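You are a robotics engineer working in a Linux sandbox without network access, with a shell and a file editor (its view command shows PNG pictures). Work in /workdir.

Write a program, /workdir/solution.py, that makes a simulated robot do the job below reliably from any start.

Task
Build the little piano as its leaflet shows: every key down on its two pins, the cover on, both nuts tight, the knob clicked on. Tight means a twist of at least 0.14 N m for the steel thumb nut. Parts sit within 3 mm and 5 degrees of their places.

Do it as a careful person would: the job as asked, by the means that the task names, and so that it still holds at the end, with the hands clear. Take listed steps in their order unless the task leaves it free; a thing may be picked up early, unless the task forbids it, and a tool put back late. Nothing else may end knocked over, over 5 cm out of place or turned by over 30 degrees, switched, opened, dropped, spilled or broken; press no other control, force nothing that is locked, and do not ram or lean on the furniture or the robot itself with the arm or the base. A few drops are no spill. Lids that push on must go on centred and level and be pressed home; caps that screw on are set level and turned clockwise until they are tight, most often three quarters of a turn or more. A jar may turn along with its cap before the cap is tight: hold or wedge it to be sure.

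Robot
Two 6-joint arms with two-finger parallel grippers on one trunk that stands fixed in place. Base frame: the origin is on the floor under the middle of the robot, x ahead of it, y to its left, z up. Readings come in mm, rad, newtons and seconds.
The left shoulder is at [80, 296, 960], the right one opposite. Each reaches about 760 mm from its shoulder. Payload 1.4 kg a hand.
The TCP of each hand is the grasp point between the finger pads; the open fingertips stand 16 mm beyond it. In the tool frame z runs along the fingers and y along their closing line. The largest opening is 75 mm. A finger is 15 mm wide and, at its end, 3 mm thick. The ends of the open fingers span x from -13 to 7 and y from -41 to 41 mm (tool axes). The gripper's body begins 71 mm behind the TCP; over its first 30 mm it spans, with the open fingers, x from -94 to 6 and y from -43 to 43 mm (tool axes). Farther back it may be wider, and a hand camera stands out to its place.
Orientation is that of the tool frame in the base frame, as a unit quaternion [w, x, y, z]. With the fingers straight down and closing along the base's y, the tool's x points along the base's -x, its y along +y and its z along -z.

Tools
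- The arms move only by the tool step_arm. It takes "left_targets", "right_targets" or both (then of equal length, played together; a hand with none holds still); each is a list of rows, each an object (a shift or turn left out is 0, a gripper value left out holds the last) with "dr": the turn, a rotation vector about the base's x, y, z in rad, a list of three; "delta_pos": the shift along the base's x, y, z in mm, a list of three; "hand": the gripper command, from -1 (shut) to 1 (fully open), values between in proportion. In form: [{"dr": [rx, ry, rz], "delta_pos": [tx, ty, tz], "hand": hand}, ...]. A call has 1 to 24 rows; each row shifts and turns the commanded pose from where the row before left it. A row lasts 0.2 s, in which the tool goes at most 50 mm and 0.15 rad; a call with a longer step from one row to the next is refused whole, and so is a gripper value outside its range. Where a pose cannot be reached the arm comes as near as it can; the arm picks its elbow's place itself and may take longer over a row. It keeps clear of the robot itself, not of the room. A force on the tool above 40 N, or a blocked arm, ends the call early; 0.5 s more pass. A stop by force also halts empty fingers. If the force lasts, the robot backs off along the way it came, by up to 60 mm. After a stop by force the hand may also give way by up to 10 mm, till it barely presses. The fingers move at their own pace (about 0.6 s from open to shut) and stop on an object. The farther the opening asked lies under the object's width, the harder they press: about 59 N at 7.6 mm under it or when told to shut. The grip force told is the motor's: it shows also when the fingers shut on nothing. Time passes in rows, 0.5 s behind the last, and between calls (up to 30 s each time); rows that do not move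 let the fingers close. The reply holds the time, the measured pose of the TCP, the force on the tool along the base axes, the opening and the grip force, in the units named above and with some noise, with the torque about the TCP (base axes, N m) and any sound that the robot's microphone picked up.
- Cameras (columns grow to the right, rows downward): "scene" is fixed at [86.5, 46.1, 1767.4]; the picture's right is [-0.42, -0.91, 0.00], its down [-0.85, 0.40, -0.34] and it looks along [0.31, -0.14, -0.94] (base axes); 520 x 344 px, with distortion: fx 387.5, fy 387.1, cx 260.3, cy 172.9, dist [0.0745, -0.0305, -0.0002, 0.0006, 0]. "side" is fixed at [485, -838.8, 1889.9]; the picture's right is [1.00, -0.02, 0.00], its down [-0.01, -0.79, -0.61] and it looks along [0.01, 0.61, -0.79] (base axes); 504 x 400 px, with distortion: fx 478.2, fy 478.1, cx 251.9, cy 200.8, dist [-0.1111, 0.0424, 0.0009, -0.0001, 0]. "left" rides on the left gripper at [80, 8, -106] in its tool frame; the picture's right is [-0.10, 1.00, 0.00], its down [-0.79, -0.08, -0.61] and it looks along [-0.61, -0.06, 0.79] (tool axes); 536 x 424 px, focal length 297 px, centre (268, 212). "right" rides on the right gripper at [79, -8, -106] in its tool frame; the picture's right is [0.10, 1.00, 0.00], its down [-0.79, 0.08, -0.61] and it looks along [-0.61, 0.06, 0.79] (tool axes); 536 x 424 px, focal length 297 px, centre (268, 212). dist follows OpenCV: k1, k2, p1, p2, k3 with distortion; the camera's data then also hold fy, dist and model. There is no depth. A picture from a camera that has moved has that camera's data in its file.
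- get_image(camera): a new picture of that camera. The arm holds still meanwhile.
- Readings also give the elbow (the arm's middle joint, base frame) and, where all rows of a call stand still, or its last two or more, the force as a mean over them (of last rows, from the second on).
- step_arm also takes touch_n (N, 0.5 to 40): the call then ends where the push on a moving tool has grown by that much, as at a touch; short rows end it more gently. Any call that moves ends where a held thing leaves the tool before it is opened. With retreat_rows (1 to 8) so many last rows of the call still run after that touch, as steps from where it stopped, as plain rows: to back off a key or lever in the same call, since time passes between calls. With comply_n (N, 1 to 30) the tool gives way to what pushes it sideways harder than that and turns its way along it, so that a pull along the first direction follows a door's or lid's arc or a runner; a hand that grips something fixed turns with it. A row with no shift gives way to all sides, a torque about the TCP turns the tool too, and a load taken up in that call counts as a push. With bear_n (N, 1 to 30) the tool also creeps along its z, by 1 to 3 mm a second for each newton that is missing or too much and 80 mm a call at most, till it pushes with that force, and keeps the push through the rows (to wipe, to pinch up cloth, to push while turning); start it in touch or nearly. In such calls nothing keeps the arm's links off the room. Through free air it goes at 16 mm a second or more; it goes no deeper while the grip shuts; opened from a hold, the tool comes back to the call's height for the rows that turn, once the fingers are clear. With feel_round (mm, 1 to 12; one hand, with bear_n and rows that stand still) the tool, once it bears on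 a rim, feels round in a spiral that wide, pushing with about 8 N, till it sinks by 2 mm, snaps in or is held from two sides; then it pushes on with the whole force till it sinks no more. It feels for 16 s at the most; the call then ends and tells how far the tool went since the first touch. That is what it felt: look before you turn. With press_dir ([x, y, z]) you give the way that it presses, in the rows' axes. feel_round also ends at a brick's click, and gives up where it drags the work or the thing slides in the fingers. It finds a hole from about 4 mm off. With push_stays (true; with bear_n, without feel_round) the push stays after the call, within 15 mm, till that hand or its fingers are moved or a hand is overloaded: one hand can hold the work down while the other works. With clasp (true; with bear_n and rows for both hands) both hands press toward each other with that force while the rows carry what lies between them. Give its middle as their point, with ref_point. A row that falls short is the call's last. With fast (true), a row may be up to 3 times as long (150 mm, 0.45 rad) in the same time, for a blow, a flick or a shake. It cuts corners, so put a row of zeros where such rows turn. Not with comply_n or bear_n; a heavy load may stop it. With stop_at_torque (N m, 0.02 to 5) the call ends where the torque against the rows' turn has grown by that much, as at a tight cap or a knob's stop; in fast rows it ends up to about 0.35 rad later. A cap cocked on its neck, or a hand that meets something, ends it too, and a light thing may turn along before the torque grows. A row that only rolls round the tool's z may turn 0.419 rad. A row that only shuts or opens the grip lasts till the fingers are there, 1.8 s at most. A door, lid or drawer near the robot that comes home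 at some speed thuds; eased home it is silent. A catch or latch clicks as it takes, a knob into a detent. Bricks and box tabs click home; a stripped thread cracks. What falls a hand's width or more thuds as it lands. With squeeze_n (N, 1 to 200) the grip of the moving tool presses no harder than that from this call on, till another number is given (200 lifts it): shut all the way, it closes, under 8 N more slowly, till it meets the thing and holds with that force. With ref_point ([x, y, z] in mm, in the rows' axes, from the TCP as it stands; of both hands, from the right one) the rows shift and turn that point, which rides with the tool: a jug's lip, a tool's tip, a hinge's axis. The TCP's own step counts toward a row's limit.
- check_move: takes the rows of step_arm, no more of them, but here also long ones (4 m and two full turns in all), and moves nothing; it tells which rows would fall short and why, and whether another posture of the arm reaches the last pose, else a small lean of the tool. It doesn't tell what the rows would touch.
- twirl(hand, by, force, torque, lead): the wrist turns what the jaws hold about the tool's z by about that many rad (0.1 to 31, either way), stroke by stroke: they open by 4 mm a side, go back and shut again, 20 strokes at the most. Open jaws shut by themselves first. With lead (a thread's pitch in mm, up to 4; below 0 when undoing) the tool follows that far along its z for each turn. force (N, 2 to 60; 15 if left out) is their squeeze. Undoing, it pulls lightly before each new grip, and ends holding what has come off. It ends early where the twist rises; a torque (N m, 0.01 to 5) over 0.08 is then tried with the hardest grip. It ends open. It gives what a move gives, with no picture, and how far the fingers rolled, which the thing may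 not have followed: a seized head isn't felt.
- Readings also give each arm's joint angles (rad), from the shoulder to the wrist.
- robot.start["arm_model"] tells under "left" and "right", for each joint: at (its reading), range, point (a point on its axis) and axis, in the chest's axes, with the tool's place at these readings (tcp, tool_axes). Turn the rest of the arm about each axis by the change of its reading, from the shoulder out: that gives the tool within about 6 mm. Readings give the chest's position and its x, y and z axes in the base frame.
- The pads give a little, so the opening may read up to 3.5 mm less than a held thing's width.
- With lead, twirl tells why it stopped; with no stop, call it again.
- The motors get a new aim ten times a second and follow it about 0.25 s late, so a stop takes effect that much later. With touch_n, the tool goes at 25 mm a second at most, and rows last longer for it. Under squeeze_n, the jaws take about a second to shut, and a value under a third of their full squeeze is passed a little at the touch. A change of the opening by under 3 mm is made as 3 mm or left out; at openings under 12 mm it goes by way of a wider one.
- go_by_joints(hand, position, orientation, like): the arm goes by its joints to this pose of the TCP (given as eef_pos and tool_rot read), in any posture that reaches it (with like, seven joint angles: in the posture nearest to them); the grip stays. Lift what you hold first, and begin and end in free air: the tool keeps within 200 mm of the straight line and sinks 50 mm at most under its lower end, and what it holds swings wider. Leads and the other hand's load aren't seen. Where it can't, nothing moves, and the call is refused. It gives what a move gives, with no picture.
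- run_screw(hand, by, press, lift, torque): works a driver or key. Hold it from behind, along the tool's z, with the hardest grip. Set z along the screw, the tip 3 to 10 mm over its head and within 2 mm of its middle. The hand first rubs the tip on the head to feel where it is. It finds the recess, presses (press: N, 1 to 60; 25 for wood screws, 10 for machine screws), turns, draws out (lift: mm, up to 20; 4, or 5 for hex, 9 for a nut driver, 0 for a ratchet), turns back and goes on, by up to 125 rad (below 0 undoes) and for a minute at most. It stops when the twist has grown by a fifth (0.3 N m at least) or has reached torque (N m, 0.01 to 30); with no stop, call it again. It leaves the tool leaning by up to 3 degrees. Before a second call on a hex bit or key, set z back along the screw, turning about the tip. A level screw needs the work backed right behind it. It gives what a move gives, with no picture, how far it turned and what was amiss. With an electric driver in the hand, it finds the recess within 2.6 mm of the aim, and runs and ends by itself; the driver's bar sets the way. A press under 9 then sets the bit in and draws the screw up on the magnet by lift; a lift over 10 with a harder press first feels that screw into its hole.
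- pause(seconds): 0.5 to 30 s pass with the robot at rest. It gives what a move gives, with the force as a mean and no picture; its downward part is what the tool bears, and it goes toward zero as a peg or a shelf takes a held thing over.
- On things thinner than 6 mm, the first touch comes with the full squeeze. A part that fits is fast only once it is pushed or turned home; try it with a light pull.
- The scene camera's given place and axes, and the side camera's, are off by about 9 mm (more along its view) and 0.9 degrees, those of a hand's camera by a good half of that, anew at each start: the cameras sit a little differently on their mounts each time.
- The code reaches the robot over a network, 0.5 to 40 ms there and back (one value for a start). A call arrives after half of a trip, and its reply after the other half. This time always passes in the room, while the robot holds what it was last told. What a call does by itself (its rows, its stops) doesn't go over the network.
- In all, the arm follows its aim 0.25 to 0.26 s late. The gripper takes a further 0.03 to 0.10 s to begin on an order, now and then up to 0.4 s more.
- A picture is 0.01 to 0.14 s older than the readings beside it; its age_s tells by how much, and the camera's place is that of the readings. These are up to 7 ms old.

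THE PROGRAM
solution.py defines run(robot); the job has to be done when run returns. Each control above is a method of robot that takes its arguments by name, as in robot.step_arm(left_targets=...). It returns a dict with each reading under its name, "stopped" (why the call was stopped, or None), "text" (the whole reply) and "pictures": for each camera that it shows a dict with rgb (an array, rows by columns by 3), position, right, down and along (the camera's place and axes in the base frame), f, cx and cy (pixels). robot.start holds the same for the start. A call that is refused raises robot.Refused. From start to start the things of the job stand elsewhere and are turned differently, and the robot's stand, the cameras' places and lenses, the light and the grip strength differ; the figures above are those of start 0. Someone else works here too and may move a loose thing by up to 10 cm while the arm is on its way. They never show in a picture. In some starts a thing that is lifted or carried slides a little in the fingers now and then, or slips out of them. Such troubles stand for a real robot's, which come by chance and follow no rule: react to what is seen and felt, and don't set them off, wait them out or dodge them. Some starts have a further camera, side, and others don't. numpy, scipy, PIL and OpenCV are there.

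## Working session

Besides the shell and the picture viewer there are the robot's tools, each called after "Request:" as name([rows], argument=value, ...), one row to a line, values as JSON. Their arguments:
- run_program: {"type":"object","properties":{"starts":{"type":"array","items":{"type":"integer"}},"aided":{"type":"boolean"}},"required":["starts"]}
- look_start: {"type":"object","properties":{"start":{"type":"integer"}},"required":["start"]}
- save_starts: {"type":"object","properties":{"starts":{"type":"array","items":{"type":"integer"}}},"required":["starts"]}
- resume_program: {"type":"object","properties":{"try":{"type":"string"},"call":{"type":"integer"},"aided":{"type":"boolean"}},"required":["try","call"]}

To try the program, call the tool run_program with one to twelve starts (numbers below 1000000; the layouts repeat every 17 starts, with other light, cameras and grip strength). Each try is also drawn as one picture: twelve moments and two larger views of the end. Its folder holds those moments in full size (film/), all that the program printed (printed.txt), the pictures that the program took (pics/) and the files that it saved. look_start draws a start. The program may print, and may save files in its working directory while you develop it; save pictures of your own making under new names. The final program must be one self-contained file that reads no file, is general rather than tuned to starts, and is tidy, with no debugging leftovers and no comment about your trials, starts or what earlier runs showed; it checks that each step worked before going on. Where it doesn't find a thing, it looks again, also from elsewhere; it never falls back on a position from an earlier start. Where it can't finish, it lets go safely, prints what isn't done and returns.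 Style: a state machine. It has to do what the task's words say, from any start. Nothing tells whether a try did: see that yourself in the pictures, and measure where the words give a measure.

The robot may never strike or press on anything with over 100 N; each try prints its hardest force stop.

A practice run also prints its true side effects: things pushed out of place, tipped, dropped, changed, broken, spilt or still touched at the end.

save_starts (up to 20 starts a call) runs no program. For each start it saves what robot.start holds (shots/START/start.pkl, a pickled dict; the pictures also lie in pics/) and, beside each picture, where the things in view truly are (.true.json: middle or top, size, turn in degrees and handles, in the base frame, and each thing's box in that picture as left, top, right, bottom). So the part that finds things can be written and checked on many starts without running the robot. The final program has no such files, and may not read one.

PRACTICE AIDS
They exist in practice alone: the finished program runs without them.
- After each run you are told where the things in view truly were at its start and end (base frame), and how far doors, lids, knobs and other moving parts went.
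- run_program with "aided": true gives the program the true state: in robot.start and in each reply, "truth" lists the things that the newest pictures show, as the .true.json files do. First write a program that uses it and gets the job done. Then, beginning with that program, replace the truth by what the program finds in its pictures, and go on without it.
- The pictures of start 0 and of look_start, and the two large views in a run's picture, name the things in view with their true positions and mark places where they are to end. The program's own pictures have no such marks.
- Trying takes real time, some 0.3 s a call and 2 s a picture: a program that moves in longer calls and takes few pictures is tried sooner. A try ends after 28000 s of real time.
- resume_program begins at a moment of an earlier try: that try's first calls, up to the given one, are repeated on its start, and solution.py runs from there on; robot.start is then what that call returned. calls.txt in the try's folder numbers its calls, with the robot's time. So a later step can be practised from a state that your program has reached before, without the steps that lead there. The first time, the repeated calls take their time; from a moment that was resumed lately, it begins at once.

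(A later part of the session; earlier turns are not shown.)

```bash
cd /workdir && cat src/g_plan.py
```

```text
# --------------------------------------------------------------------------
# The leaflet's steps, the ways to hold each part, and which of them will do
# --------------------------------------------------------------------------
# A part meets its pins, stud or shaft `catch` mm over its seat and is let go `drop` mm over it.
Step = namedtuple("Step", "shape seat catch drop")
STEPS = (
    [Step(shape, pose((x, PIN_ROW, BOARD)), PIN_TOP - BOARD, 9.0)
     for shape, x in zip((KEY_C, KEY_D, KEY_E, KEY_C, KEY_D, KEY_D, KEY_E, KEY_TOP), WHITE_X)]
    + [Step(BLACK, pose((x, PIN_ROW, BOARD)), PIN_TOP - BOARD, 8.0) for x in BLACK_X]
    + [Step(COVER, pose((0, STUDS[0][1], TOWER - 11)), STUD_TOP - TOWER, 5.0)]
    + [Step(NUT, pose((*stud, TOWER + 3)), STUD_TOP - TOWER - 3, 7.5) for stud in STUDS]
    + [Step(KNOB, pose((*SHAFT, CHEEK + 1)), SHAFT_TOP - CHEEK - 1, 0.7)])

# A grip is the tool's pose in the thing's frame as the fingers shut, and once they have turned
# the thing square. Only an exact one serves to seat a part.
GRIP = np.dtype([("pose", float, (4, 4)), ("square", float, (4, 4)),
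                 ("width", float), ("cost", float), ("exact", bool)])
PITCHES = {-15: 0.6, 0: 0.2, 12: 0.0, 24: 0.1, 35: 0.5, 45: 1.5}
ROUND_PITCHES = {-42: 2.5, -30: 1.5, -15: 0.6, 0: 0.0, 15: 0.2, 30: 0.5, 45: 1.5}
ALONG_X, ALONG_Y = (0, 180), (90, -90)
PLAY_TO_PICK, PLAY_TO_SEAT = 14.0, 7.0
SPINS = np.array([0, 40, -40, 20, -20, 60, -60, 80, -80]) * DEG
ELBOW_ROOM = Shape("elbow room", [(-130, -130, 0, 130, 130, 1)])


def grips_at(place, width, headings, cost=0.0, pitches=PITCHES, exact=40, roll=0):
    """Grips with the fingertips at a place; up to the pitch `exact` they serve to seat the part."""
    grips = []
    for heading, (pitch, dislike), side in itertools.product(headings, pitches.items(), {roll, -roll}):
        rotation = tool_turn(heading * DEG, pitch * DEG)
        lowest = (FINGER[2:4] * (1, 0, 1) @ rotation[2]).min()
        pad = rotation @ (0, 0, 9) * (1, 1, 0)
        square = pose(place - pad - lowest * UP, rotation)
        centre = place + 3 * UP
        rolled = pose(centre, tool_turn(heading * DEG, pitch * DEG, side * DEG) @ rotation.T) @ shifted(square, -centre)
        grips.append((rolled, square, width, cost + dislike, abs(pitch) <= exact and not roll))
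    return np.array(grips, GRIP)


def white_grips(shape):
    left, right = shape.boxes[1, :, 0]
    return [grips_at(((left + right) / 2, -42, 5), right - left, ALONG_Y),
            grips_at((0, -84, 5), 20, ALONG_Y, 0.7),
            grips_at(((left + right) / 2, 11, 4), right - left, ALONG_Y, 1.2, exact=-1),
            grips_at((0, -92, 4), 20, [90], 1.2, {48: 2.0}),
            grips_at(((left + right) / 2, 12, 4), right - left, [-90], 1.2, {48: 2.0}),
            grips_at(((left + right) / 2, -42, 6.5), right - left, ALONG_Y, 2.0, roll=14)]


def white_hooks(shape):
    left, right = shape.boxes[1, :, 0]
    middle = (left + right) / 2
    return [(0, -100, 0, -1), (middle, 20, 0, 1), (0, -88, 0, 0), (middle, 4, 0, 0), (10, -88, 1, 0), (-10, -88, -1, 0),
            (right, -40, 1, 0), (left, -40, -1, 0), (right, 8, 1, 0), (left, 8, -1, 0)]


def round_hooks(radius):
    return [(*(radius * out), *out) for out in turn(2, np.arange(0, 360, 12) * DEG)[:, :2, 0]]


GRIPS = {shape: np.concatenate(grips) for shape, grips in {
    **{shape: white_grips(shape) for shape in WHITES},
    BLACK: [grips_at((0, -38, 6), 10.2, ALONG_Y), grips_at((0, -54, 6), 10.2, ALONG_Y, 0.5),
            grips_at((0, 10, 4), 10.2, ALONG_Y, 0.8, exact=-1),
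            grips_at((0, -40, 7), 10.2, ALONG_Y, 1.5, roll=15), grips_at((0, -40, 10), 10.2, ALONG_Y, 2.5, roll=28)],
    COVER: [grips_at((x, 0, 6), 50, ALONG_X, abs(x) / 80, exact=40 if abs(x) < 70 else -1)
            for x in (-95, -62, -21, 10, 62, 95)],
    NUT: [grips_at((0, 0, 4), 20.6, [0], pitches=ROUND_PITCHES, exact=0)],
    KNOB: [grips_at((0, 0, 4), 22, [0], pitches=ROUND_PITCHES, exact=15)],
    CASE: [grips_at((x, y, z), width, ALONG_Y, cost)
           for x, width in ((-103.6, 36.8), (96.6, 22.8)) for y, z, cost in ((88, 28.5, 0), (6, 15, 0))]
    + [grips_at((x, 103, 28.5), 50, ALONG_X, 0.3) for x in (-110, 96)]
    + [grips_at((x, 125.35, 28), 5.3, ALONG_X, 0.5) for x in (-60, 60)]
    + [grips_at((*stud, 44), 20.6, ALONG_Y, 3.0) for stud in STUDS],
}.items()}

# Where shut fingertips slide a part: x, y and the outward normal of its edge; with none they rub on its top.
HOOKS = {**{shape: white_hooks(shape) for shape in WHITES},
         BLACK: [(0, -63, 0, -1), (0, 20, 0, 1), (0, 4, 0, 0), (5.1, 10, 1, 0), (-5.1, 10, -1, 0)],
         COVER: [(x, 25 * side, 0, side) for x in (-97, -50, 0, 50, 97) for side in (1, -1)]
         + [(107 * side, y, side, 0) for y in (-19, 0, 19) for side in (1, -1)] + [(x, -5, 0, 0) for x in (-76, 0, 76)],
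         NUT: round_hooks(10.5), KNOB: round_hooks(11)}
# How the fingers stand there: whereto they tilt, counted from the arm's heading, by how much, and their spin.
TOUCH_TURNS = np.array([(swing, tilt, spin) for tilt in (-50, -35, -20, 0, 20, 35, 44, 51, 57)
                        for swing in ((0, 30, -30, 60, -60) if tilt < 0 else (0, 12, -12, 24, -24, 40, -40) if tilt else (0,))
                        for spin in (0, 45, -45, 70, -70, 90, -90)]) * DEG

# A way to hold a thing: an arm, the tool's pose in the thing's frame, and the number of the grip.
Hold = namedtuple("Hold", "arm pose number")
# A way to slide a thing: a hold at a point of it, the shift, the thing's likely path and the parts in that path.
Pull = namedtuple("Pull", "hold point shift path blockers rubs")


class Planner:
    def __init__(self, bench):
        self.bench, self.arms, self.hooked = bench, bench.arms, []
        self.corners, self.area = [], None

    def widen_area(self):
        """Takes the table to be free and sound wherever the kit has been seen to lie, and in between."""
        self.corners += [carry(t.pose, t.shape.outline(5))[:, :2] for t in self.bench.things if t.sightings]
        self.area = ConvexHull(np.vstack(self.corners)).equations

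    @staticmethod
    def tools(arm, shape, at, phase="pose", spins=SPINS):
        """Tool poses by pose, grip and, for a round thing, by how it is taken to be turned."""
        at = np.reshape(at, (-1, 1, 4, 4))
        if not shape.turns:
            heading = np.arctan2(*(at[:, 0, :2, 3] - arm.kinematics.base[:2]).T[::-1])
            at = pose(at[..., :3, 3], turn(2, heading[:, None] + spins))
        return at[:, None] @ GRIPS[shape][phase][:, None]

    @staticmethod
    def strain(arm, tools, least=0.05):
        """A cost for poses, and those over them, that leave the joints little room."""
        room = np.minimum(*(arm.model.angles_for(shifted(tools, h * UP))[1] for h in (0, 40)))
        return np.where(room > least, 0.12 / np.maximum(room, least), np.inf)

    def costs(self, arm, shape, at, solids, play, phase="pose", spins=SPINS):
        """The cost of each grip on a thing among solids, and the tool pose for it."""
        tools, grips = self.tools(arm, shape, at, phase, spins)[0], GRIPS[shape]
        costs = self.strain(arm, tools)
        for width in np.unique(grips["width"]):
            which = np.isfinite(costs) & (grips["width"] == width)[:, None]
            if which.any():
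                _, wide, near = self.bench.clearance(arm, tools[which], min(width + play, OPEN), solids)
                costs[which] += np.where((wide > 6) & (near > 0.7), 1 / np.maximum(near, 1) + 4 / np.maximum(wide, 6), np.inf)
        costs += 0.01 * np.arange(costs.shape[1])
        return costs.min(1) + grips["cost"], tools[np.arange(len(tools)), costs.argmin(1)]

    def pick_costs(self, arm, thing, at=None, phase="pose"):
        solids = self.bench.solids([] if thing is self.bench.case else [thing])
        costs, tools = self.costs(arm, thing.shape, thing.pose if at is None else at, solids, PLAY_TO_PICK, phase)
        for hold in thing.failed_holds if at is None else ():
            if hold.arm is arm and hold.number is not None:
                costs += 2.5 * (GRIPS[thing.shape]["pose"][:, :3, 2] @ GRIPS[thing.shape]["pose"][hold.number, :3, 2] > 0.99)
        return costs, tools

    def seat_costs(self, arm, step, case=None):
        case = self.bench.case.pose if case is None else case
        before = STEPS[:[s is step for s in STEPS].index(True)]
        solids = [(CASE, case)] + [(s.shape, case @ s.seat) for s in before]
        costs, tools = self.costs(arm, step.shape, case @ shifted(step.seat, step.drop * UP), solids, PLAY_TO_SEAT,
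                                  spins=SPINS[:3] if step.shape is NUT else SPINS)
        return np.where(GRIPS[step.shape]["exact"], costs, np.inf), tools

    def can_seat(self, step, case=None):
        return any(np.isfinite(self.seat_costs(arm, step, case)[0]).any() for arm in self.arms)

    def direct(self, step, things):
        """The cheapest thing and hold that go straight to the seat, or None."""
        best = np.inf, None
        for arm in self.arms:
            seating = self.seat_costs(arm, step)[0]
            for thing in things if np.isfinite(seating).any() else ():
                costs, tools = self.pick_costs(arm, thing)
                k = np.argmin(costs + 2 * seating)
                if costs[k] + 2 * seating[k] < best[0]:
                    hold = Hold(arm, inv(thing.pose) @ tools[k], k)
                    best = costs[k] + 2 * seating[k], (thing, hold)
        return best[1]

    def inside(self, shape, poses, margin=0.0):
        """Which poses keep the shape on the patch of table where the kit lay."""
        return (carry(poses, shape.outline())[..., :2] @ self.area[:, :2].T + self.area[:, 2] < margin).all((1, 2))

    def in_the_way(self, thing, paths, margin):
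        """For each path of the thing: which loose parts it would touch, and whether it is open at all."""
        others = [t for t in self.bench.parts if t.loose and t is not thing]
        walls = self.bench.fixtures() + [(t.shape, t.pose) for t in [self.bench.case] if t is not thing]
        touched = []
        for solid in [(t.shape, t.pose) for t in others] + walls:
            gaps = outline_gaps(thing.shape, paths, [solid])
            touched.append(gaps[:, 1:].min(1) < np.minimum(margin, gaps[:, 0] - 0.5))
        touched = np.array(touched).T
        return [list(itertools.compress(others, row)) for row in touched], ~touched[:, len(others):].any(1)

    def free_spots(self, thing, keep_off=()):
        """Poses on the table that are clear of all else, and what it costs to take the thing to each."""
        shape, rng = thing.shape, self.bench.rng
        middles = np.c_[rng.uniform((150, -650), (650, 650), (6000, 2)), np.full(6000, TABLE)]
        spots = pose(middles, turn(2, rng.uniform(-math.pi, math.pi, 6000))) @ pose(-shape.middle)
        spots = spots[self.inside(shape, spots)]
        lying = [(t.shape, t.pose) for t in self.bench.things if t.loose and t is not thing]
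        gaps = outline_gaps(shape, spots, lying + self.bench.fixtures() + list(keep_off))
        spots, gaps = spots[gaps > 12][:500], np.minimum(gaps[gaps > 12][:500], 40)
        return spots, 25 / gaps + np.linalg.norm(spots[:, :3, 3] - thing.pose[:3, 3], axis=1) / 400

    def resting_spot(self, arm):
        """A free spot where the arm can lay down what it holds, or None."""
        thing = arm.held
        spots, costs = self.free_spots(thing)
        tools = spots @ inv(thing.grip)
        _, wide, near = self.bench.clearance(arm, tools, min(arm.width + PLAY_TO_PICK, OPEN), self.bench.solids([thing]))
        costs = np.where((wide > 6) & (near > 3), costs + self.strain(arm, tools), np.inf)
        return spots[costs.argmin()] if np.isfinite(costs).any() else None

    def ferry(self, thing, step=None, keep_off=()):
        """A hold and a free spot to which it takes the thing, from where it best goes on to its seat."""
        shape, picks = thing.shape, [self.pick_costs(arm, thing) for arm in self.arms]
        if not any(np.isfinite(costs).any() for costs, _ in picks):
            return None
        spots, total = self.free_spots(thing, keep_off)
        strains = [self.strain(arm, self.tools(arm, shape, spots, "square"), 0.12).min(2) for arm in self.arms]
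        there = np.hstack([strain + costs for strain, (costs, _) in zip(strains, picks)]).min(1)
        wanted = [2 * self.seat_costs(arm, step)[0] if step else GRIPS[shape]["cost"] for arm in self.arms]
        onward = np.minimum(np.hstack([s + w for s, w in zip(strains, wanted)]).min(1), 20)
        total += there + onward - np.isfinite(np.hstack(strains)).mean(1)
        for i in np.argsort(total)[:min(40, np.isfinite(total).sum())]:
            layings = [self.pick_costs(arm, thing, spots[i], "square") for arm in self.arms]
            if onward[i] < 20 and min((costs + w).min() for (costs, _), w in zip(layings, wanted)) > onward[i] + 1.5:
                continue
            both = np.array([pick[0] + laying[0] for pick, laying in zip(picks, layings)])
            side, k = np.unravel_index(both.argmin(), both.shape)
            if np.isfinite(both[side, k]):
                hold = Hold(self.arms[side], inv(thing.pose) @ picks[side][1][k], k)
                return hold, layings[side][1][k] @ inv(squared(shape, hold))
        return None

    def touch(self, arm, thing, hook):
        """The best hold of the shut fingertips at a hook: its cost, the hold, the point and the normal."""
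        point = carry(thing.pose, (*hook[:2], 10 if thing.shape is COVER or not any(hook[2:]) else 5))
        normal, heading = thing.pose[:3, :2] @ hook[2:], math.atan2(*(point - arm.kinematics.base)[1::-1])
        swings, tilts, spins = TOUCH_TURNS.T
        rotations = turn(2, heading + swings) @ turn(1, -tilts) @ turn(2, spins - swings * (tilts < 0)) @ FINGERS_DOWN
        tools, slopes = fingertips_at(point, rotations, normal), overhang(rotations, normal)
        edge = np.cross(UP, normal)
        tools = shifted(tools, (6 * (slopes < 1) * (rotations[..., 2] @ edge))[:, None] * edge)
        costs = self.strain(arm, tools, 0.01)
        usable = np.isfinite(costs) & (slopes < (np.inf if thing.shape.turns else 0.6))
        _, wide, near = self.bench.clearance(arm, tools[usable], SHUT, self.bench.solids([thing]))
        usable[usable] = (wide > 4) & (near > 2)
        costs = np.minimum(costs, 1.5) + 0.5 * tilts ** 2 + 0.1 * np.abs(spins) + 0.3 * np.abs(swings) + slopes
        costs[~usable] = np.inf
        return costs.min(), Hold(arm, inv(thing.pose) @ tools[costs.argmin()], None), point, normal

    def neighbours(self, thing):
        """The loose parts close beside a thing, the nearest first."""
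        gaps = {t: outline_gaps(thing.shape, thing.pose[None], [(t.shape, t.pose)])[0]
                for t in self.bench.parts if t.loose and t is not thing}
        return sorted((t for t in gaps if gaps[t] < 60), key=gaps.get)

    def remoteness(self, shape, poses):
        """How far a thing's middle and its nearest corner lie from the arms, and how deep by the trunk."""
        points = carry(poses, np.vstack([shape.middle, shape.outline()]))[..., :2]
        far = np.array([np.linalg.norm(points - arm.kinematics.base[:2], axis=-1) for arm in self.arms])
        far = ((far[..., 0] + far[..., 1:].min(-1)) / 2).min(0)
        return np.maximum(far - 480, 0) + 2 * np.maximum(240 - points[:, 0, 0], 0)

    def fetch(self, thing):
        """The best pull for a part that no grip reaches, or None."""
        best = np.inf, None
        for arm, hook in itertools.product(self.arms, HOOKS[thing.shape]):
            cost, hold, point, normal = self.touch(arm, thing, hook)
            if np.isinf(cost):
                continue
            if normal.any():
                ways = turn(2, np.array([0, 20, -20]) * DEG * thing.shape.turns) @ -normal
            else:
                ways = turn(2, np.arange(0, 360, 20) * DEG)[:, :, 0]
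            pulls = np.concatenate([45 * ways, 80 * ways])
            paths, shifts = trails(thing, point, pulls), slides(thing, np.c_[pulls, 0 * pulls[:, 0]], 7)
            blockers, is_open = self.in_the_way(thing, np.concatenate([paths, shifts], 1), 8)
            tools = (shifts[:, 2::2] @ hold.pose).reshape(-1, 4, 4)
            _, wide, near = self.bench.clearance(arm, tools, SHUT, self.bench.solids([thing]))
            is_open &= ((wide > 2) & (near > 4)).reshape(len(pulls), -1).all(1)
            onward = np.min([(self.strain(a, self.tools(a, thing.shape, paths[:, -1])).min(2)
                              + GRIPS[thing.shape]["cost"]).min(1) for a in self.arms], 0)
            gain = self.remoteness(thing.shape, thing.pose[None]) - self.remoteness(thing.shape, paths[:, -1])
            costs = cost + np.minimum(onward, 5) - gain / 15 + 6 * (gain < 5) + [1.5 * len(b) for b in blockers]
            costs += 4 * (not normal.any()) + 2 * sum(np.linalg.norm(point - p) < 8 for p in self.hooked)
            costs[~(is_open & self.inside(thing.shape, paths[:, -1], 25))] = np.inf
            i = costs.argmin()
            if costs[i] < best[0]:
                best = costs[i], Pull(hold, point, pulls[i], paths[i], blockers[i], not normal.any())
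        return best[1]

    def straightening(self, key):
        """A hold beside the front of a seated white key and the push that sets it straight, or None."""
        cost, hold, _, normal = min((self.touch(arm, key, (10, -88, 1, 0)) for arm in self.arms), key=lambda t: t[0])
        return (hold, -(8 + 88 * key.lean) * normal) if np.isfinite(cost) else None

    def case_move(self, needed, later):
        """A short path for the case to where the needed steps, and most later ones, can be done; and the parts in its way."""
        case, shifts = self.bench.case, np.arange(-180, 181, 20)
        moves = np.array(list(itertools.product(shifts, shifts, [0], np.arange(-45, 46, 15) * DEG)))
        moves = moves[self.inside(CASE, slides(case, moves, 2)[:, 1], 15)]
        ends = slides(case, moves, 2)[:, 1]
        strain = np.array([self.seat_strain(step, ends) for step in needed + later])
        moves, strain = (a[np.isfinite(strain[:len(needed)]).all(0)] for a in (moves, strain.T))
        cost = np.linalg.norm(moves * (1, 1, 0, 130), axis=1) / 60 + 4 * np.minimum(strain, 1.5).max(1)
        cost += 4 * np.isinf(strain).sum(1)
        order = np.argsort(cost)[:250]
        paths = slides(case, moves[order], 7)
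        blockers, is_open = self.in_the_way(case, paths, 15)
        cost = cost[order] + [1.5 * len(things) for things in blockers]
        for i in np.argsort(cost):
            if is_open[i] and all(self.can_seat(step, paths[i, -1]) for step in needed):
                return paths[i], blockers[i]
        return None

    def seat_strain(self, step, cases):
        """The least strain of seating a part, reach alone considered, for many poses of the case."""
        grips = GRIPS[step.shape]
        return np.min([np.where(grips["exact"] & (grips["cost"] < 1), self.strain(
            arm, self.tools(arm, step.shape, cases @ step.seat, spins=SPINS[:3]), 0.12).min(2), np.inf).min(1) for arm in self.arms], 0)

    def case_hold(self, path):
        """The hold that takes the case farthest along a path, and the pose that it gets to."""
        case, best = self.bench.case, (np.inf, None)
        heading = unit(carry(path[-1], CASE.middle) - case.middle)
        for arm in self.arms:
            costs, tools = self.pick_costs(arm, case)
            for k in np.nonzero(np.isfinite(costs))[0]:
                hold = Hold(arm, inv(case.pose) @ tools[k], k)
                along = path @ hold.pose
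                free = np.isfinite(self.strain(arm, along)) & (self.bench.clearance(arm, along, OPEN)[1] > 0)
                last = np.argmin(np.r_[free, False]) - 1
                lever = tools[k, :3, 3] - case.middle
                cost = costs[k] - last + abs(np.cross(lever, heading)[2]) / 80 - lever @ heading / 200
                if last > 0 and cost < best[0]:
                    best = cost, (hold, path[last])
        return best[1]


def squared(shape, hold):
    """The tool's pose in the frame of a held thing, once the fingers have turned it square."""
    grip = GRIPS[shape][hold.number]
    return hold.pose @ inv(grip["pose"]) @ grip["square"]


def slides(thing, moves, count):
    """Paths on which a thing shifts, and turns about its middle, by each move (x, y, 0, yaw)."""
    moves = moves[:, None] * np.linspace(0, 1, count)[:, None]
    return pose(thing.middle + moves[..., :3], turn(2, moves[..., 3])) @ shifted(thing.pose, -thing.middle)


def trails(thing, point, pulls, count=7):
    """Paths on which a thing slides and swings as a point of it is led along each of the pulls."""
    lever, swing, paths = (point - thing.middle) * (1, 1, 0), np.zeros(len(pulls)), []
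    inertia = (np.ptp(thing.shape.outline(), axis=0) ** 2).sum() / 12 + lever @ lever
    for share in np.linspace(0, 1, count):
        paths.append(pose(point + share * pulls, turn(2, swing)) @ shifted(thing.pose, -point))
        swing = swing + np.cross(turn(2, swing) @ lever, pulls)[:, 2] / inertia / (count - 1)
    return np.stack(paths, 1)


def outline_gaps(shape, poses, solids):
    """The least gap between the outline of a shape, at many poses, and those of the solids."""
    def gaps(points, t, outline):
        return box_distance(carry(t, points)[..., :2], outline[None, ::2, :2]).min(-1)

    return np.min([np.minimum(gaps(shape.rim(15), inv(at) @ poses, solid.outline()),
                              gaps(solid.outline(), inv(poses) @ at, shape.outline())) for solid, at in solids], 0)
```

```bash
cd /workdir && cat src/h_skills.py
```

```text
# --------------------------------------------------------------------------
# What the hands do with a part
# --------------------------------------------------------------------------
AIMED_TWIST, LEAST_TWIST = 0.24, 0.18
RUNNING_SQUEEZE = 30
NUT_GRIP_HEIGHT = 21.0
NUT_OPENING = 38.0
SNAP_FORCE = 32.0


class Hands:
    def __init__(self, bench):
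        self.bench = bench

    # ---- taking and laying down ------------------------------------------
    def reach_for(self, thing, hold, opening, leeway=7):
        """Brings the fingers over a thing, checking by eye that it lies as planned."""
        bench, arm, planned = self.bench, hold.arm, thing.pose
        bench.travel(arm, bench.over(planned @ hold.pose, 40), opening)
        seen = thing in bench.look(arm, wanted=thing)[1]
        if seen or not thing.misses:
            if np.abs(carry(thing.pose, thing.shape.outline()) - carry(planned, thing.shape.outline())).max() > leeway:
                raise Trouble(f"the {thing.shape.name} does not lie as planned")
            arm.move(shifted(thing.pose @ hold.pose, 20 * UP), 5, rest=2)
            seen = thing in bench.look(arm, wanted=thing)[1] or seen
        if not seen:
            raise Lost(thing)

    def shut_on(self, thing, hold, at):
        """Lowers the fingers beside a thing at a pose and grips it; returns its pose in the tool frame."""
        arm, width = hold.arm, GRIPS[thing.shape]["width"][hold.number]
        if not arm.descend(at @ hold.pose):
            raise Trouble(f"the fingers did not get down beside the {thing.shape.name}")
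        opening = arm.width
        arm.set_width(0, squeeze_n=FULL_SQUEEZE)
        if not width - 4 < arm.width < width + 2:
            found = arm.width
            arm.set_width(opening)
            raise Trouble(f"the grip on the {thing.shape.name} is {found:.0f} mm wide")
        miss = inv(hold.pose) @ inv(at) @ arm.tool
        miss[1, 3] = 0
        return inv(squared(thing.shape, hold) @ miss)

    def grasp(self, thing, hold):
        self.reach_for(thing, hold, min(GRIPS[thing.shape]["width"][hold.number] + PLAY_TO_PICK, OPEN))
        try:
            return self.shut_on(thing, hold, thing.pose)
        except Trouble:
            thing.doubt(4, 4 * DEG)
            raise

    def pick(self, thing, hold):
        hold.arm.take(thing, self.grasp(thing, hold))
        hold.arm.rise(22, 6)
        self.look(hold.arm, first=True)

    def look(self, arm, first=False):
        """Looks at the bench and at the held part: first for how it lies in the fingers, then for whether it slid."""
        thing, view = arm.held, self.bench.photograph(arm)
        guess, to_part = inv(arm.model.mount()) @ thing.grip, adjoint(inv(thing.grip) @ pose((0, 0, 9)))
        if thing.shape.turns:
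            near, far = spread_of((1.2, 0.4, 0.8), (0.01, 0.02, 0.01)), spread_of((5, 0.6, 5), (0.015, 0.2, 0.015))
        else:
            near, far = spread_of((1.2, 0.4, 0.6), 0.003), spread_of((2, 0.6, 4), 0.003)
        fit, slid = (view.fit(thing.shape, guess, to_part @ spread @ to_part.T) for spread in (near / (1 if first else 30), far))
        if slid and trust(slid) > max(trust(fit) + 0.25 if fit else 0, 0.72):
            thing.grip = arm.model.mount() @ slid.pose
        elif first and fit and trust(fit) > 0.45:
            thing.grip = arm.model.mount() @ fit.pose
        return self.bench.look(arm, view)[1]

    @staticmethod
    def let_go(arm, play=PLAY_TO_SEAT):
        """Opens a little and draws the fingers straight up."""
        arm.held = None
        arm.set_width(min(arm.width + play, OPEN))
        arm.rise(28)

    def lay(self, arm, spot):
        thing = arm.held
        self.bench.fly(arm, shifted(spot @ inv(thing.grip), 25 * UP))
        self.look(arm)
        arm.descend(shifted(spot @ inv(thing.grip), -0.5 * UP))
        thing.lay(thing.pose, 2, 2 * DEG)
        self.let_go(arm, PLAY_TO_PICK)
        self.bench.look(arm)

    # ---- seating ---------------------------------------------------------
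    def over_seat(self, arm, step, height, offset=(0, 0)):
        """The tool pose that holds the part at a height over its seat."""
        place = pose((*offset, height), turn(2, arm.seat_yaw))
        return self.bench.case.pose @ step.seat @ place @ inv(arm.held.grip)

    def passing_lean(self, step):
        """The turn on its pins that lets a key pass the white keys beside it."""
        leans = [key.lean for key in self.bench.marks if abs(key.seat[0, 3] - step.seat[0, 3]) < PITCH + 1]
        if not leans:
            return 0.0
        if step.shape is BLACK:
            return np.clip(np.mean(leans), -KEY_PLAY, KEY_PLAY)
        return np.clip((leans[0] + 0.3 * DEG) / (2 if step.shape is KEY_TOP else 1), 0, KEY_PLAY)

    def bring(self, arm, step, offset):
        """Brings the held part close over its seat and looks at both; the cover first peeks past it."""
        bench = self.bench
        for height, aside in ((30, 56), (14, 40), (12, 0)) if step.shape is COVER else ((30, 0), (14, 0)):
            goals = np.array([self.over_seat(arm, step, step.catch + h, np.add(offset, (0, share * aside)))
                              for share in (-1, -0.65, 0.7, 0) for h in (height, 12)])
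            room, wide, _ = bench.clearance(arm, goals, arm.width, (), arm.load())
            if room.max() < 0:
                raise Trouble(f"the seat of the {step.shape.name} is out of reach in this grip")
            goal = goals[np.argmax((room > 0) * (1 + (wide > 3)))]
            if np.linalg.norm((goal - arm.tool)[:2, 3]) > 65 or (goal[:3, :3] * arm.tool[:3, :3]).sum() < 2.95:
                bench.fly(arm, goal)
            else:
                arm.move(goal, 5, rest=2)
            if bench.case not in self.look(arm) and bench.case.misses:
                raise Lost(bench.case)
            if step.shape in KEYS:
                arm.seat_yaw = self.passing_lean(step)

    def off_seat(self, thing, step):
        """How far the bores of a part lie beside their places, and how high over them."""
        bores = step.shape.bores
        error = carry(thing.pose, bores) - carry(self.bench.case.pose @ step.seat, bores)
        return np.linalg.norm(error[:, :2], axis=1).max(), error[:, 2].max()

    def thread(self, arm, step):
        """Lowers the held part over its pins, studs or shaft till they guide it."""
        guided = step.catch - min(4.0, (step.catch - step.drop) / 2)
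        down = min(step.drop + 2, guided)
        for attempt, offset in enumerate(((0, 0), (0, 0), (0.8, 0), (-0.8, 0), (0, 0.8))):
            self.bring(arm, step, offset)
            arm.descend(self.over_seat(arm, step, step.drop, offset), step.catch - step.drop)
            for radius in (3.0, 5.0, None):
                self.look(arm)
                beside, height = self.off_seat(arm.held, step)
                if beside > 4.5 or height < down or radius is None:
                    break
                if height > guided:
                    arm.orbit(radius)
                else:
                    arm.rock(arm.held.pose[:3, 3], 2.5 * DEG if step.shape is not COVER else 0.7 * DEG)
                arm.descend(self.over_seat(arm, step, step.drop, offset), step.catch + 5)
            if beside < 3.5 and height < (down if attempt < 2 else guided):
                if step.shape in WHITES and arm.seat_yaw > 0.5 * DEG:
                    arm.nudge(NOWHERE, -1.3 * arm.seat_yaw * UP, arm.held.pose[:3, 3])
                return
            arm.relax()
            arm.rise(step.catch + 20 - height, 4)
            self.bench.unsettle()
        raise Trouble(f"the {step.shape.name} does not go into its seat")

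    def press_down(self, thing, hold):
        """Presses the shut fingertips on a part on the case; returns how high it lies over its seat."""
        arm = hold.arm
        spot = carry(thing.pose, (*carry(hold.pose, (0, 0, 9))[:2], thing.shape.height))
        goal = fingertips_at(spot, (thing.pose @ hold.pose)[:3, :3])
        arm.set_width(0)
        for radius in (3.0, 4.5, None):
            arm.move(shifted(goal, 15 * UP), 4, rest=1)
            arm.glide(shifted(goal, min(arm.pressing, 0) * UP - arm.give(3.5) * UP), 2.5, rest=2)
            height = (arm.tool - goal)[2, 3]
            if height < 2 or radius is None:
                break
            arm.orbit(radius)
        arm.move(shifted(goal, 38 * UP), 6, rest=2)
        return height

    def measure(self, arm, view, thing):
        """How far the bores of a part on the case are seen from their places; None if it is not seen."""
        guess = inv(arm.camera) @ thing.pose
        tilt = 0.03 if thing.shape.turns else 0.003
        fit = view.fit(thing.shape, guess, spread_of((0.6, 0.6, 4), (tilt, tilt, tilt / 3)),
                       self.bench.hiding(arm.camera, [thing]))
        if not fit or trust(fit) < 0.5:
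            return None
        return np.linalg.norm(carry(fit.pose, thing.shape.bores) - carry(guess, thing.shape.bores), axis=1).max()

    def snap_on(self, arm):
        """Pushes the held knob down, harder and harder, till it is heard to snap."""
        while not any(sound in arm.sounds for sound in ("snap", "click")):
            if arm.force[2] > SNAP_FORCE or -arm.lead[2] > arm.give(SNAP_FORCE + 4):
                break
            if not arm.nudge(-arm.give(2.5) * UP, rest=2):
                break
        arm.play(list(np.linspace(arm.aim, arm.stance.q, 5)[1:]), rest=1)
        return any(sound in arm.sounds for sound in ("snap", "click"))

    # ---- screwing --------------------------------------------------------
    def sweep(self, arm, nut):
        """Upright tool poses round a nut, clockwise as far as there is room, and which of them is the present one."""
        centre = carry(nut.pose, NUT_GRIP_HEIGHT * UP)
        heading = math.atan2(*(centre - arm.kinematics.base)[1::-1])
        tools = pose(centre, tool_turn(heading + np.arange(120, -121, -7.5) * DEG))
        room, wide, _ = self.bench.clearance(arm, tools, NUT_OPENING)
        now = np.argmax(tools[:, :3, 0] @ arm.tool[:3, 0])
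        shut_off = np.r_[-1, np.nonzero((room < 0.07) | (wide < 4))[0], len(tools)]
        first, last = shut_off[shut_off < now].max() + 1, shut_off[shut_off > now].min()
        return tools[first:last], now - first

    def wrench(self, arm, nut, angle, idle):
        """Turns the gripped nut on by small steps, at most by an angle; returns the twist that it took."""
        arm.set_width(0, squeeze_n=FULL_SQUEEZE)
        readings, twists = [0.0, 0.0], []
        for _ in range(int(angle / (1.5 * DEG))):
            arm.nudge(NOWHERE, -1.5 * DEG * UP, nut.middle)
            readings.append(arm.torque[2] - idle)
            twists.append(np.mean(readings[-3:]))
            if twists[-1] > AIMED_TWIST or len(twists) > 10 and twists[-1] < twists[-9] + 0.02:
                break
        return max(twists)

    def screw(self, arm, nut):
        """Turns a nut that the fingers hold on its stud clockwise, stroke by stroke, till it is tight."""
        turned, idle, snug, stop = 0.0, [0.04], False, 0.12
        for _ in range(70):
            tools, now = self.sweep(arm, nut)
            arm.set_width(0, squeeze_n=RUNNING_SQUEEZE)
            if not 17 < arm.width < 23:
                raise Trouble(f"the grip on the nut is {arm.width:.0f} mm wide")
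            start, twist = arm.stance.q[5], 0.0
            if not snug:
                tools[:, 2, 3] = arm.tool[2, 3] - arm.give(2.5)
                free = arm.play(list(arm.model.angles_for(tools[now + 1:])[0]), rest=1, stop_at_torque=stop)
                snug = not free or arm.torque[2] > np.median(idle) + 0.07
                idle += [arm.torque[2]] if free else []
            left = (len(tools) - 1 - now) * 7.5 * DEG - (start - arm.stance.q[5])
            if snug and left > 40 * DEG:
                twist, snug, stop = self.wrench(arm, nut, left, np.median(idle)), False, stop + 0.02
            turned += start - arm.stance.q[5]
            arm.relax()
            arm.set_width(NUT_OPENING, squeeze_n=FULL_SQUEEZE)
            if twist > LEAST_TWIST or turned > 24 * math.pi:
                return twist > LEAST_TWIST
            self.bench.look(arm)
            tools, now = self.sweep(arm, nut)
            arm.play(list(arm.model.angles_for(tools[:now + 1][::-1])[0]), rest=1)
        return False

    # ---- sliding ---------------------------------------------------------
    def slide_case(self, hold, goal):
        """Takes the case by a wall and slides it over the table."""
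        arm, case = hold.arm, self.bench.case
        grip = self.grasp(case, hold)
        for _ in range(14):
            at = arm.tool @ grip
            shift, spin = (goal @ inv(grip) - arm.tool)[:3, 3] * (1, 1, 0), wrap(yaw_of(goal) - yaw_of(at))
            far = np.linalg.norm(shift) + 100 * abs(spin)
            if far < 8 or np.linalg.norm(arm.lead) > 45:
                break
            share = min(1, 25 / far)
            if not arm.glide(pose(arm.tool[:3, 3] + share * shift, turn(2, share * spin) @ arm.tool[:3, :3]), 4):
                break
        arm.relax()
        case.lay(arm.tool @ grip, 4, 3 * DEG)
        self.let_go(arm, PLAY_TO_PICK)
        self.bench.check_case()

    def push(self, thing, hold, shift):
        """Hooks the shut fingertips behind a part, or sets them on it, and leads them along a level shift."""
        arm = hold.arm
        self.reach_for(thing, hold, 0.0, 20)
        goal = shifted(thing.pose @ hold.pose, shift)
        arm.descend(thing.pose @ hold.pose)
        for _ in range(4 + int(np.linalg.norm(shift) / 12)):
            rest = (goal - arm.tool)[:3, 3]
            far = np.linalg.norm(rest[:2])
            if far < 2.5:
                break
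            lift = max(rest[2], min(arm.pressing - arm.give(2.0), 3))
            arm.glide(shifted(arm.tool, np.r_[rest[:2] * min(1, 15 / far), lift]), 3)
        arm.relax()
        arm.rise(40, 6)
```

```bash
cd /workdir && cat src/i_machine.py
```

```text
# --------------------------------------------------------------------------
# The state machine
# --------------------------------------------------------------------------
class State(enum.Enum):
    ORIENT = "learn where the case and the arms are"
    SURVEY = "find the parts"
    CHOOSE = "choose the next move"
    MOVE_CASE = "slide the case within reach"
    FERRY = "carry a part to a handier spot"
    FETCH = "draw a part within reach"
    STRAIGHTEN = "push a white key out of the last one's room"
    MOUNT = "pick up the next part"
    SET_DOWN = "let a key or the cover down on its seat"
    SETTLE = "press it down and feel that it is home"
    LIFT_OFF = "take a part that stuck off again"
    TIGHTEN = "screw a nut tight"
    PRESS = "press the knob home"
    PUT_BACK = "lay a held part down again"
    FIND_CASE = "find the case again"
    FINISH = "let go, clear the hands and tell what is not done"
    END = "end"


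class Assembly:
    def __init__(self, robot):
        self.bench = Bench(robot)
        self.hands, self.planner = Hands(self.bench), Planner(self.bench)
        self.count = self.moves = self.troubles = 0
        self.plan = self.focus = self.failure = None
        self.stuck_at = 0.0

    @property
    def step(self):
        return STEPS[self.count]

    def run(self, state=State.ORIENT):
        while state is not State.END:
            try:
                state = getattr(self, state.name.lower())()
            except Trouble as trouble:
                state = self.recover(state, trouble)

    def orient(self):
        bench = self.bench
        bench.find_case()
        for arm in sorted(bench.arms, key=lambda a: np.linalg.norm(a.kinematics.base - bench.case.middle)):
            if not bench.calibrate(arm):
                raise Trouble(f"the {arm.side} hand's camera does not show the case")
            bench.scene_error = bench.case.pose @ inv(bench.as_pictured)
        bench.shots = None
        return State.SURVEY

    def survey(self):
        self.bench.survey(self.focus)
        self.planner.widen_area()
        return State.CHOOSE

    def choose(self):
        if self.count == len(STEPS):
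            return State.FINISH
        planner, step = self.planner, self.step
        self.moves += 1
        if self.moves > 30:
            raise Trouble(f"no move brings the {step.shape.name} to its seat")
        if fallen := [t for t in self.bench.parts if t.askew and t.sightings]:
            return self.choose_relocation(fallen[:1], step if fallen[0].shape is step.shape else None)
        if not planner.can_seat(step):
            return self.choose_case_move([step])
        if step.shape is COVER and self.moves < 8:
            for later in STEPS[self.count + 1:]:
                with contextlib.suppress(Trouble):
                    if not planner.can_seat(later):
                        return self.choose_case_move([step, later])
        if step.shape is KEY_TOP and (key := self.bench.marks[-1]).lean > 1.1 * DEG and self.moves < 12:
            if plan := planner.straightening(key):
                self.plan = key, *plan
                return State.STRAIGHTEN
        things = [t for t in self.bench.parts if t.loose and t.shape is step.shape and t.sightings]
        if not things:
            raise Trouble(f"no {step.shape.name} was found")
        if plan := planner.direct(step, things):
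            self.plan = plan
            return State.MOUNT
        return self.choose_relocation(things, step)

    def choose_case_move(self, needed):
        move = self.planner.case_move(needed, STEPS[self.count + 1:])
        if move is None:
            raise Trouble(f"the seat of the {self.step.shape.name} is out of reach")
        path, blockers = move
        if blockers:
            return self.choose_relocation(blockers, None, [(CASE, at) for at in path])
        self.plan = self.planner.case_hold(path)
        if self.plan is None:
            raise Trouble("the case is out of reach")
        return State.MOVE_CASE

    def choose_relocation(self, things, step, keep_off=(), depth=2):
        """Carries one of the things elsewhere, or hooks it, or first clears away what hinders that."""
        for thing in things:
            if plan := self.planner.ferry(thing, step, keep_off):
                self.plan = thing, *plan
                return State.FERRY
        for thing in things if depth else ():
            pull = self.planner.fetch(thing)
            if (pull is None or pull.rubs) and (neighbours := self.planner.neighbours(thing)):
                with contextlib.suppress(Trouble):
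                    return self.choose_relocation(neighbours, None, [(ELBOW_ROOM, pose(thing.middle))], 0)
            if pull and pull.blockers:
                return self.choose_relocation(pull.blockers, None, [(thing.shape, at) for at in pull.path], depth - 1)
            if pull:
                self.plan = thing, pull.hold, pull.shift, pull.path
                self.planner.hooked.append(pull.point)
                return State.FETCH
        raise Trouble(f"the {things[0].shape.name} is out of reach")

    def move_case(self):
        self.hands.slide_case(*self.plan)
        return State.CHOOSE

    def ferry(self):
        thing, hold, spot = self.plan
        self.hands.pick(thing, hold)
        self.hands.lay(hold.arm, spot)
        return State.CHOOSE

    def fetch(self):
        thing, hold, pull, path = self.plan
        self.hands.push(thing, hold, pull)
        self.forget(thing)
        self.focus = carry(path[len(path) // 2], thing.shape.middle)
        self.bench.hints += [(thing.shape, at) for at in path[::3]]
        return State.SURVEY

    def straighten(self):
        self.hands.push(*self.plan)
        self.bench.unsettle()
        self.bench.look(self.plan[1].arm)
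        return State.CHOOSE

    def mount(self):
        thing, hold = self.plan
        self.hands.pick(thing, hold)
        if not thing.shape.turns:
            costs, tools = self.planner.seat_costs(hold.arm, self.step)
            hold.arm.seat_yaw = yaw_of(inv(self.bench.case.pose) @ tools[costs.argmin()] @ inv(hold.pose))
        return {NUT: State.TIGHTEN, KNOB: State.PRESS}.get(thing.shape, State.SET_DOWN)

    def put_on_case(self, thing):
        thing.holder.held = None
        thing.sit(self.bench.case, self.step.seat)

    def forget(self, thing):
        """Strikes out a part, so that the next survey looks for it, first where it last was."""
        self.focus = thing.middle * (1, 1, 0) + TABLE * UP
        self.bench.parts.remove(thing)
        if thing.holder:
            thing.holder.held = None

    def step_done(self):
        self.count, self.moves, self.troubles, self.plan = self.count + 1, 0, 0, None
        return State.CHOOSE

    def set_down(self):
        thing, hold = self.plan
        self.hands.thread(hold.arm, self.step)
        self.put_on_case(thing)
        self.hands.let_go(hold.arm)
        return State.SETTLE

    def settle(self):
        (thing, hold), bench = self.plan, self.bench
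        height = self.hands.press_down(thing, hold)
        if height < -4:
            raise Dropped(thing)
        bench.unsettle()
        view, _ = bench.look(hold.arm)
        if thing.shape is COVER:
            height = max(height, (self.hands.measure(hold.arm, view, thing) or 0) - 2)
        if height >= 2:
            self.stuck_at = height
            return State.LIFT_OFF
        if thing.shape is not BLACK:
            bench.marks.append(thing)
            bench.look(hold.arm, view)
        return self.step_done()

    def lift_off(self):
        thing, hold = self.plan
        arm, at = hold.arm, shifted(thing.pose, max(self.stuck_at, self.step.drop) * UP)
        arm.move(shifted(at @ hold.pose, 20 * UP), 5, width=arm.held_width + PLAY_TO_SEAT + 3, rest=2)
        arm.take(thing, self.hands.shut_on(thing, hold, at))
        arm.rise(25, 4)
        raise Trouble(f"the {thing.shape.name} stuck {self.stuck_at:.0f} mm over its seat")

    def tighten(self):
        nut, hold = self.plan
        if hold.arm.held:
            self.hands.thread(hold.arm, self.step)
            self.put_on_case(nut)
        tight = self.hands.screw(hold.arm, nut)
        hold.arm.rise(28)
        off = self.hands.measure(hold.arm, self.bench.look(hold.arm)[0], nut)
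        if not tight or (off or 0) > 5.5:
            raise Trouble("the nut does not get tight on the cover")
        return self.step_done()

    def press(self):
        knob, hold = self.plan
        self.hands.thread(hold.arm, self.step)
        if not self.hands.snap_on(hold.arm):
            hold.arm.rise(25, 4)
            raise Trouble("the knob does not click on")
        self.put_on_case(knob)
        self.hands.let_go(hold.arm, PLAY_TO_PICK)
        return self.step_done()

    def put_back(self):
        for arm in self.bench.arms:
            if arm.held:
                spot = self.planner.resting_spot(arm)
                if spot is None:
                    raise Trouble(f"there is no room to lay the {arm.held.shape.name} down")
                self.hands.lay(arm, spot)
        return State.FINISH if self.failure else State.CHOOSE

    def find_case(self):
        self.bench.find_case()
        self.bench.check_case()
        return State.PUT_BACK

    def finish(self):
        for arm in self.bench.arms:
            self.bench.park(arm)
        if self.count < len(STEPS):
            print(f"Stopped because {self.failure}. Not done:", ", ".join(s.shape.name for s in STEPS[self.count:]))
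        return State.END

    def recover(self, state, trouble):
        """Chooses the state that mends a trouble, or gives up after too many in one step."""
        bench, thing = self.bench, getattr(trouble, "thing", None)
        holding = any(arm.held for arm in bench.arms)
        self.troubles += 1
        if state is State.FINISH or self.troubles > 14:
            return State.END
        if self.troubles > (2 if state is State.ORIENT else 10) or state is State.TIGHTEN and not holding:
            self.failure = self.failure or trouble
        if state in (State.ORIENT, State.SURVEY) and not self.failure:
            return state
        if state in (State.MOUNT, State.FERRY, State.SET_DOWN, State.TIGHTEN, State.PRESS):
            self.plan[0].failed_holds.append(self.plan[1])
        if thing and (thing is bench.case or state is State.STRAIGHTEN) and not self.failure:
            return State.FIND_CASE
        if thing in bench.parts:
            self.forget(thing)
        if any(arm.held for arm in bench.arms):
            return State.PUT_BACK
        if self.failure:
            return State.FINISH
        if state in (State.SETTLE, State.LIFT_OFF) and not thing:
            return State.SETTLE
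        return State.SURVEY if thing or state is State.CHOOSE else State.CHOOSE


def run(robot):
    Assembly(robot).run()
```

```bash
cd /workdir && cat exp/rec.py dev.py bed2.py t5.py sub.py && ls runs | tail -30
```

```text
import pickle,time,traceback,sys,os,io
np.set_printoptions(suppress=True,linewidth=200,precision=2)
class Rec:
    def __init__(s,robot):
        s.base=0;s.r=robot;s.start=robot.start;s.Refused=robot.Refused;s.log=[('start',{},robot.start)];s.notes=[];s.t0=time.time();s.off=type(robot).__name__=='Off'
    def __getattr__(s,name):
        def call(**kw):
            try: o=getattr(s.r,name)(**kw)
            except s.Refused as e: s.log.append((name,kw,str(e)));raise
            s.log.append((name,kw,o))
            if o.get('stopped') and 'touch_n' not in kw: say('  stopped:',name,o['stopped'])
            return o
        return call
    def save(s):
        if not s.off: pickle.dump(s.log,open('log.pkl','wb'));open('notes.txt','w').write('\n'.join(s.notes))
REC=None
def say(*a,loud=False):
    f=io.StringIO();print(f'[{len(REC.log)-1+getattr(REC,"base",0)} {time.time()-REC.t0:.0f}s]',*[round(float(x),2) if isinstance(x,(float,np.floating)) else x for x in a],file=f,end='');REC.notes.append(f.getvalue())
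    if loud or REC.off: print(f.getvalue())
class _P(pickle.Pickler):
    def persistent_id(s,o):
        if isinstance(o,Rec): return 'robot'
        if isinstance(o,(Shape,type)):
            for k,v in globals().items():
                if v is o and (isinstance(o,Shape) or o.__module__==Rec.__module__): return k
class _U(pickle.Unpickler):
    def persistent_load(s,k): return REC if k=='robot' else globals()[k]
def checkpoint(b):
    if not REC.off: _P(open(f'ck{len(REC.log)-1}.pkl','wb')).dump(b)
    say('checkpoint')
def restore(f): return _U(open(f,'rb')).load()
def run(robot):
    global REC
    REC=Rec(robot)
    try: main(REC)
    except Exception as e:
        if REC.off: raise
        print(traceback.format_exc()[-900:])
    finally: REC.save()
import glob,pickle,sys,time,json
import numpy as np
np.set_printoptions(suppress=True,linewidth=200,precision=2)
from mont import mont
for _f in sorted(glob.glob('/workdir/src/*.py')): exec(compile(open(_f).read(),_f,'exec'))
def drawfit(im,view,shape,at,others=(),sc=2,col=(0,255,0)):
    s,_=view.visible(shape,at,others)
    if len(s):
        for u in (view.project(view.trace(s,at)[0])+.5)*sc-.5: cv2.circle(im,tuple((u*16).astype(int).tolist()),14,col,-1,cv2.LINE_AA,4)
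def canvas(view,sc=2,g=0.75):
    return cv2.resize((255*(view.rgb[...,::-1]/255)**g).astype(np.uint8),None,fx=sc,fy=sc,interpolation=cv2.INTER_CUBIC)
def label(im,view,p,t,sc=2):
    u=view.project(p)*sc;return (im.shape[1]-int(u[0]),im.shape[0]-int(u[1])),t
def truth(s):
    th={}
    for f in glob.glob(f'/workdir/shots/{s%17}/pics/*.true.json'):
        for t in json.load(open(f))['things']: th[(t['name'],tuple(t['centre']))]=t
    return list(th.values())
def truepose(t,shape):
    return flat_pose(*t['centre'][:2],740,t['yaw']*DEG)@pose(-shape.middle)
exec(open('/workdir/exp/rec.py').read())
def load(d,ck=None):
    import re
    L=pickle.load(open(d+'/log.pkl','rb'))
    ck=ck or max(glob.glob(d+'/ck*.pkl'),key=lambda f:int(re.findall(r'ck(\d+)',f)[0]))
    return L,restore(ck)
def views(L,b,lo=0,hi=10**9):
    """yields (call,arm,view) with arm.stance set"""
    for a in b.arms: a.read(L[0][2])
    for i,(n,kw,o) in enumerate(L):
        if isinstance(o,str): continue
        if 'left_eef_pos' in o:
            for a in b.arms: a.read(o)
        if n=='get_image' and kw['camera'] in('left','right') and lo<=i<=hi:
            a=b.arms[kw['camera']=='right'];v=View(o['pictures'][a.side]);v.mask_gripper(a.model.mount(),a.width);yield i,a,v
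def up(im,t=''):
    im=cv2.rotate(im,cv2.ROTATE_180);cv2.putText(im,str(t),(3,14),0,.5,(0,255,255),1);return im
from bed import *
LY=pickle.load(open('/workdir/v/layouts.pkl','rb'))
SH={s.name:s for s in STOCK}
_make=make
def make(n,seed=None):
    rng=np.random.default_rng(seed);b=Bench(Fake(n));T=truth(n)
    tc=[t for t in T if 'case' in t['name']][0];b.case=Thing(b.belief,CASE,truepose(tc,CASE));b.case.sightings=1
    if n in LY:
        _,parts,case,leaf=max(LY[n][::-1],key=lambda e:len(e[1]));E=b.case.pose@inv(case);b.leaflet=E@leaf
        for s,at in parts: b.parts.append(Thing(b.belief,SH[s],E@at))
    else: b.leaflet=pickle.load(open(f'/workdir/v/leaf{n}.pkl','rb'))
    for t in b.parts: t.sightings=1
    W=[KEY_C,KEY_D,KEY_E,KEY_C,KEY_D,KEY_D,KEY_E,KEY_TOP]
    for t in T:
        s={'black piano key':BLACK,'grey key cover':COVER,'steel thumb nut':NUT,'white piano key':KEY_D}.get(t['name'])
        if s and all(np.linalg.norm(p.middle[:2]-t['centre'][:2])>15 for p in b.parts):
            if s is KEY_D: s=[w for w in rng.permutation(W) if w in b.missing()][0]
            b.parts.append(Thing(b.belief,s,truepose(t,s)));b.parts[-1].sightings=1
    P=Planner(b);P.widen_area()
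    while b.missing():
        s=b.missing()[0];at=flat_pose(*rng.uniform((150,-550),(700,550)),TABLE,rng.uniform(0,6.3))
        if P.inside(s,at[None])[0] and outline_gaps(s,at[None],b.solids())[0]>25: b.parts.append(Thing(b.belief,s,at));b.parts[-1].sightings=1
    if seed is not None:
        for a in b.arms:
            for ix in (a.model.offset,a.model.footing): b.belief.mean[ix]=b.belief.first_sigma[ix]*rng.standard_normal(6)*.6
    return b,P
from bed2 import *
for n in [int(x) for x in sys.argv[2:]] or range(17):
    b,P=make(n,None if sys.argv[1]=='-' else n+int(sys.argv[1]));m=Assembly.__new__(Assembly);m.bench=b;m.planner=P;m.count=m.moves=0;t0=time.time();out=[]
    for it in range(90):
        try: s=m.choose()
        except Trouble as e: out.append(f'!!{m.count} {e}');break
        p=m.plan
        if s is State.FINISH: break
        if s is State.MOUNT: p[0].sit(b.case,m.step.seat);b.marks+=[p[0]]*(p[0].shape in WHITES);m.count+=1;m.moves=0;out.append(p[1].arm.side[0].upper())
        if s is State.FERRY: p[0].lay(p[2],1,.01);out.append('f' if p[0].shape is m.step.shape else 'c')
        if s is State.FETCH:
            T=p[0].pose@p[1].pose;pt=carry(inv(p[3][0]),P.hooked[-1]);h=min(HOOKS[p[0].shape],key=lambda h:np.linalg.norm(h[:2]-pt[:2]))
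            o=overhang(T[None,:3,:3],p[0].pose[:3,:2]@h[2:])[0] if any(h[2:]) else 9
            p[0].lay(p[3][-1],1,.01);out.append(f"<{p[0].shape.name[:3]}{180-tilt_of(p[1].pose)/DEG:.0f} {pt[0]:.0f},{pt[1]:.0f} o{o:.1f}>")
        if s is State.MOVE_CASE: out.append(f'M({np.linalg.norm(carry(p[1],CASE.middle)-b.case.middle):.0f},{wrap(yaw_of(p[1])-yaw_of(b.case.pose))/DEG:.0f})');b.case.lay(p[1],1,.01)
    print(n,''.join(out),round(time.time()-t0),flush=True)
def sub(f,a,b,n=1):
    f='/workdir/src/'+f if not f.startswith(('/','exp')) else f
    s=open(f).read();assert s.count(a)>=1,(f,a);open(f,'w').write(s.replace(a,b) if n==0 else s.replace(a,b,n))
def subdef(f,name,new,indent='    '):
    """replace a whole def"""
    import re
    f='/workdir/src/'+f;L=open(f).read().split('\n');i=[k for k,l in enumerate(L) if l.startswith(f'{indent}def {name}(')];assert len(i)==1,(name,i);i=i[0];j=i+1
    while j<len(L) and (not L[j].strip() or L[j].startswith(indent+' ')): j+=1
    while not L[j-1].strip(): j-=1
    if L[i-1].strip().startswith('@'): i-=1
    L[i:j]=new.strip('\n').split('\n') if new else []
    s='\n'.join(L)
    if not new: s=s.replace('\n\n\n'+indent+'def','\n\n'+indent+'def') if indent else s.replace('\n\n\n\n\n','\n\n\n')
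    open(f,'w').write(s)
018_start13
018_start16
018_start19
018_start2
018_start33
019_start19
020_start34
020_start37
020_start38
020_start39
020_start40
020_start41
020_start42
020_start43
020_start44
020_start45
020_start46
020_start48
021_start51
021_start52
021_start53
021_start54
021_start55
021_start56
021_start57
021_start58
021_start59
021_start60
021_start61
021_start62
```

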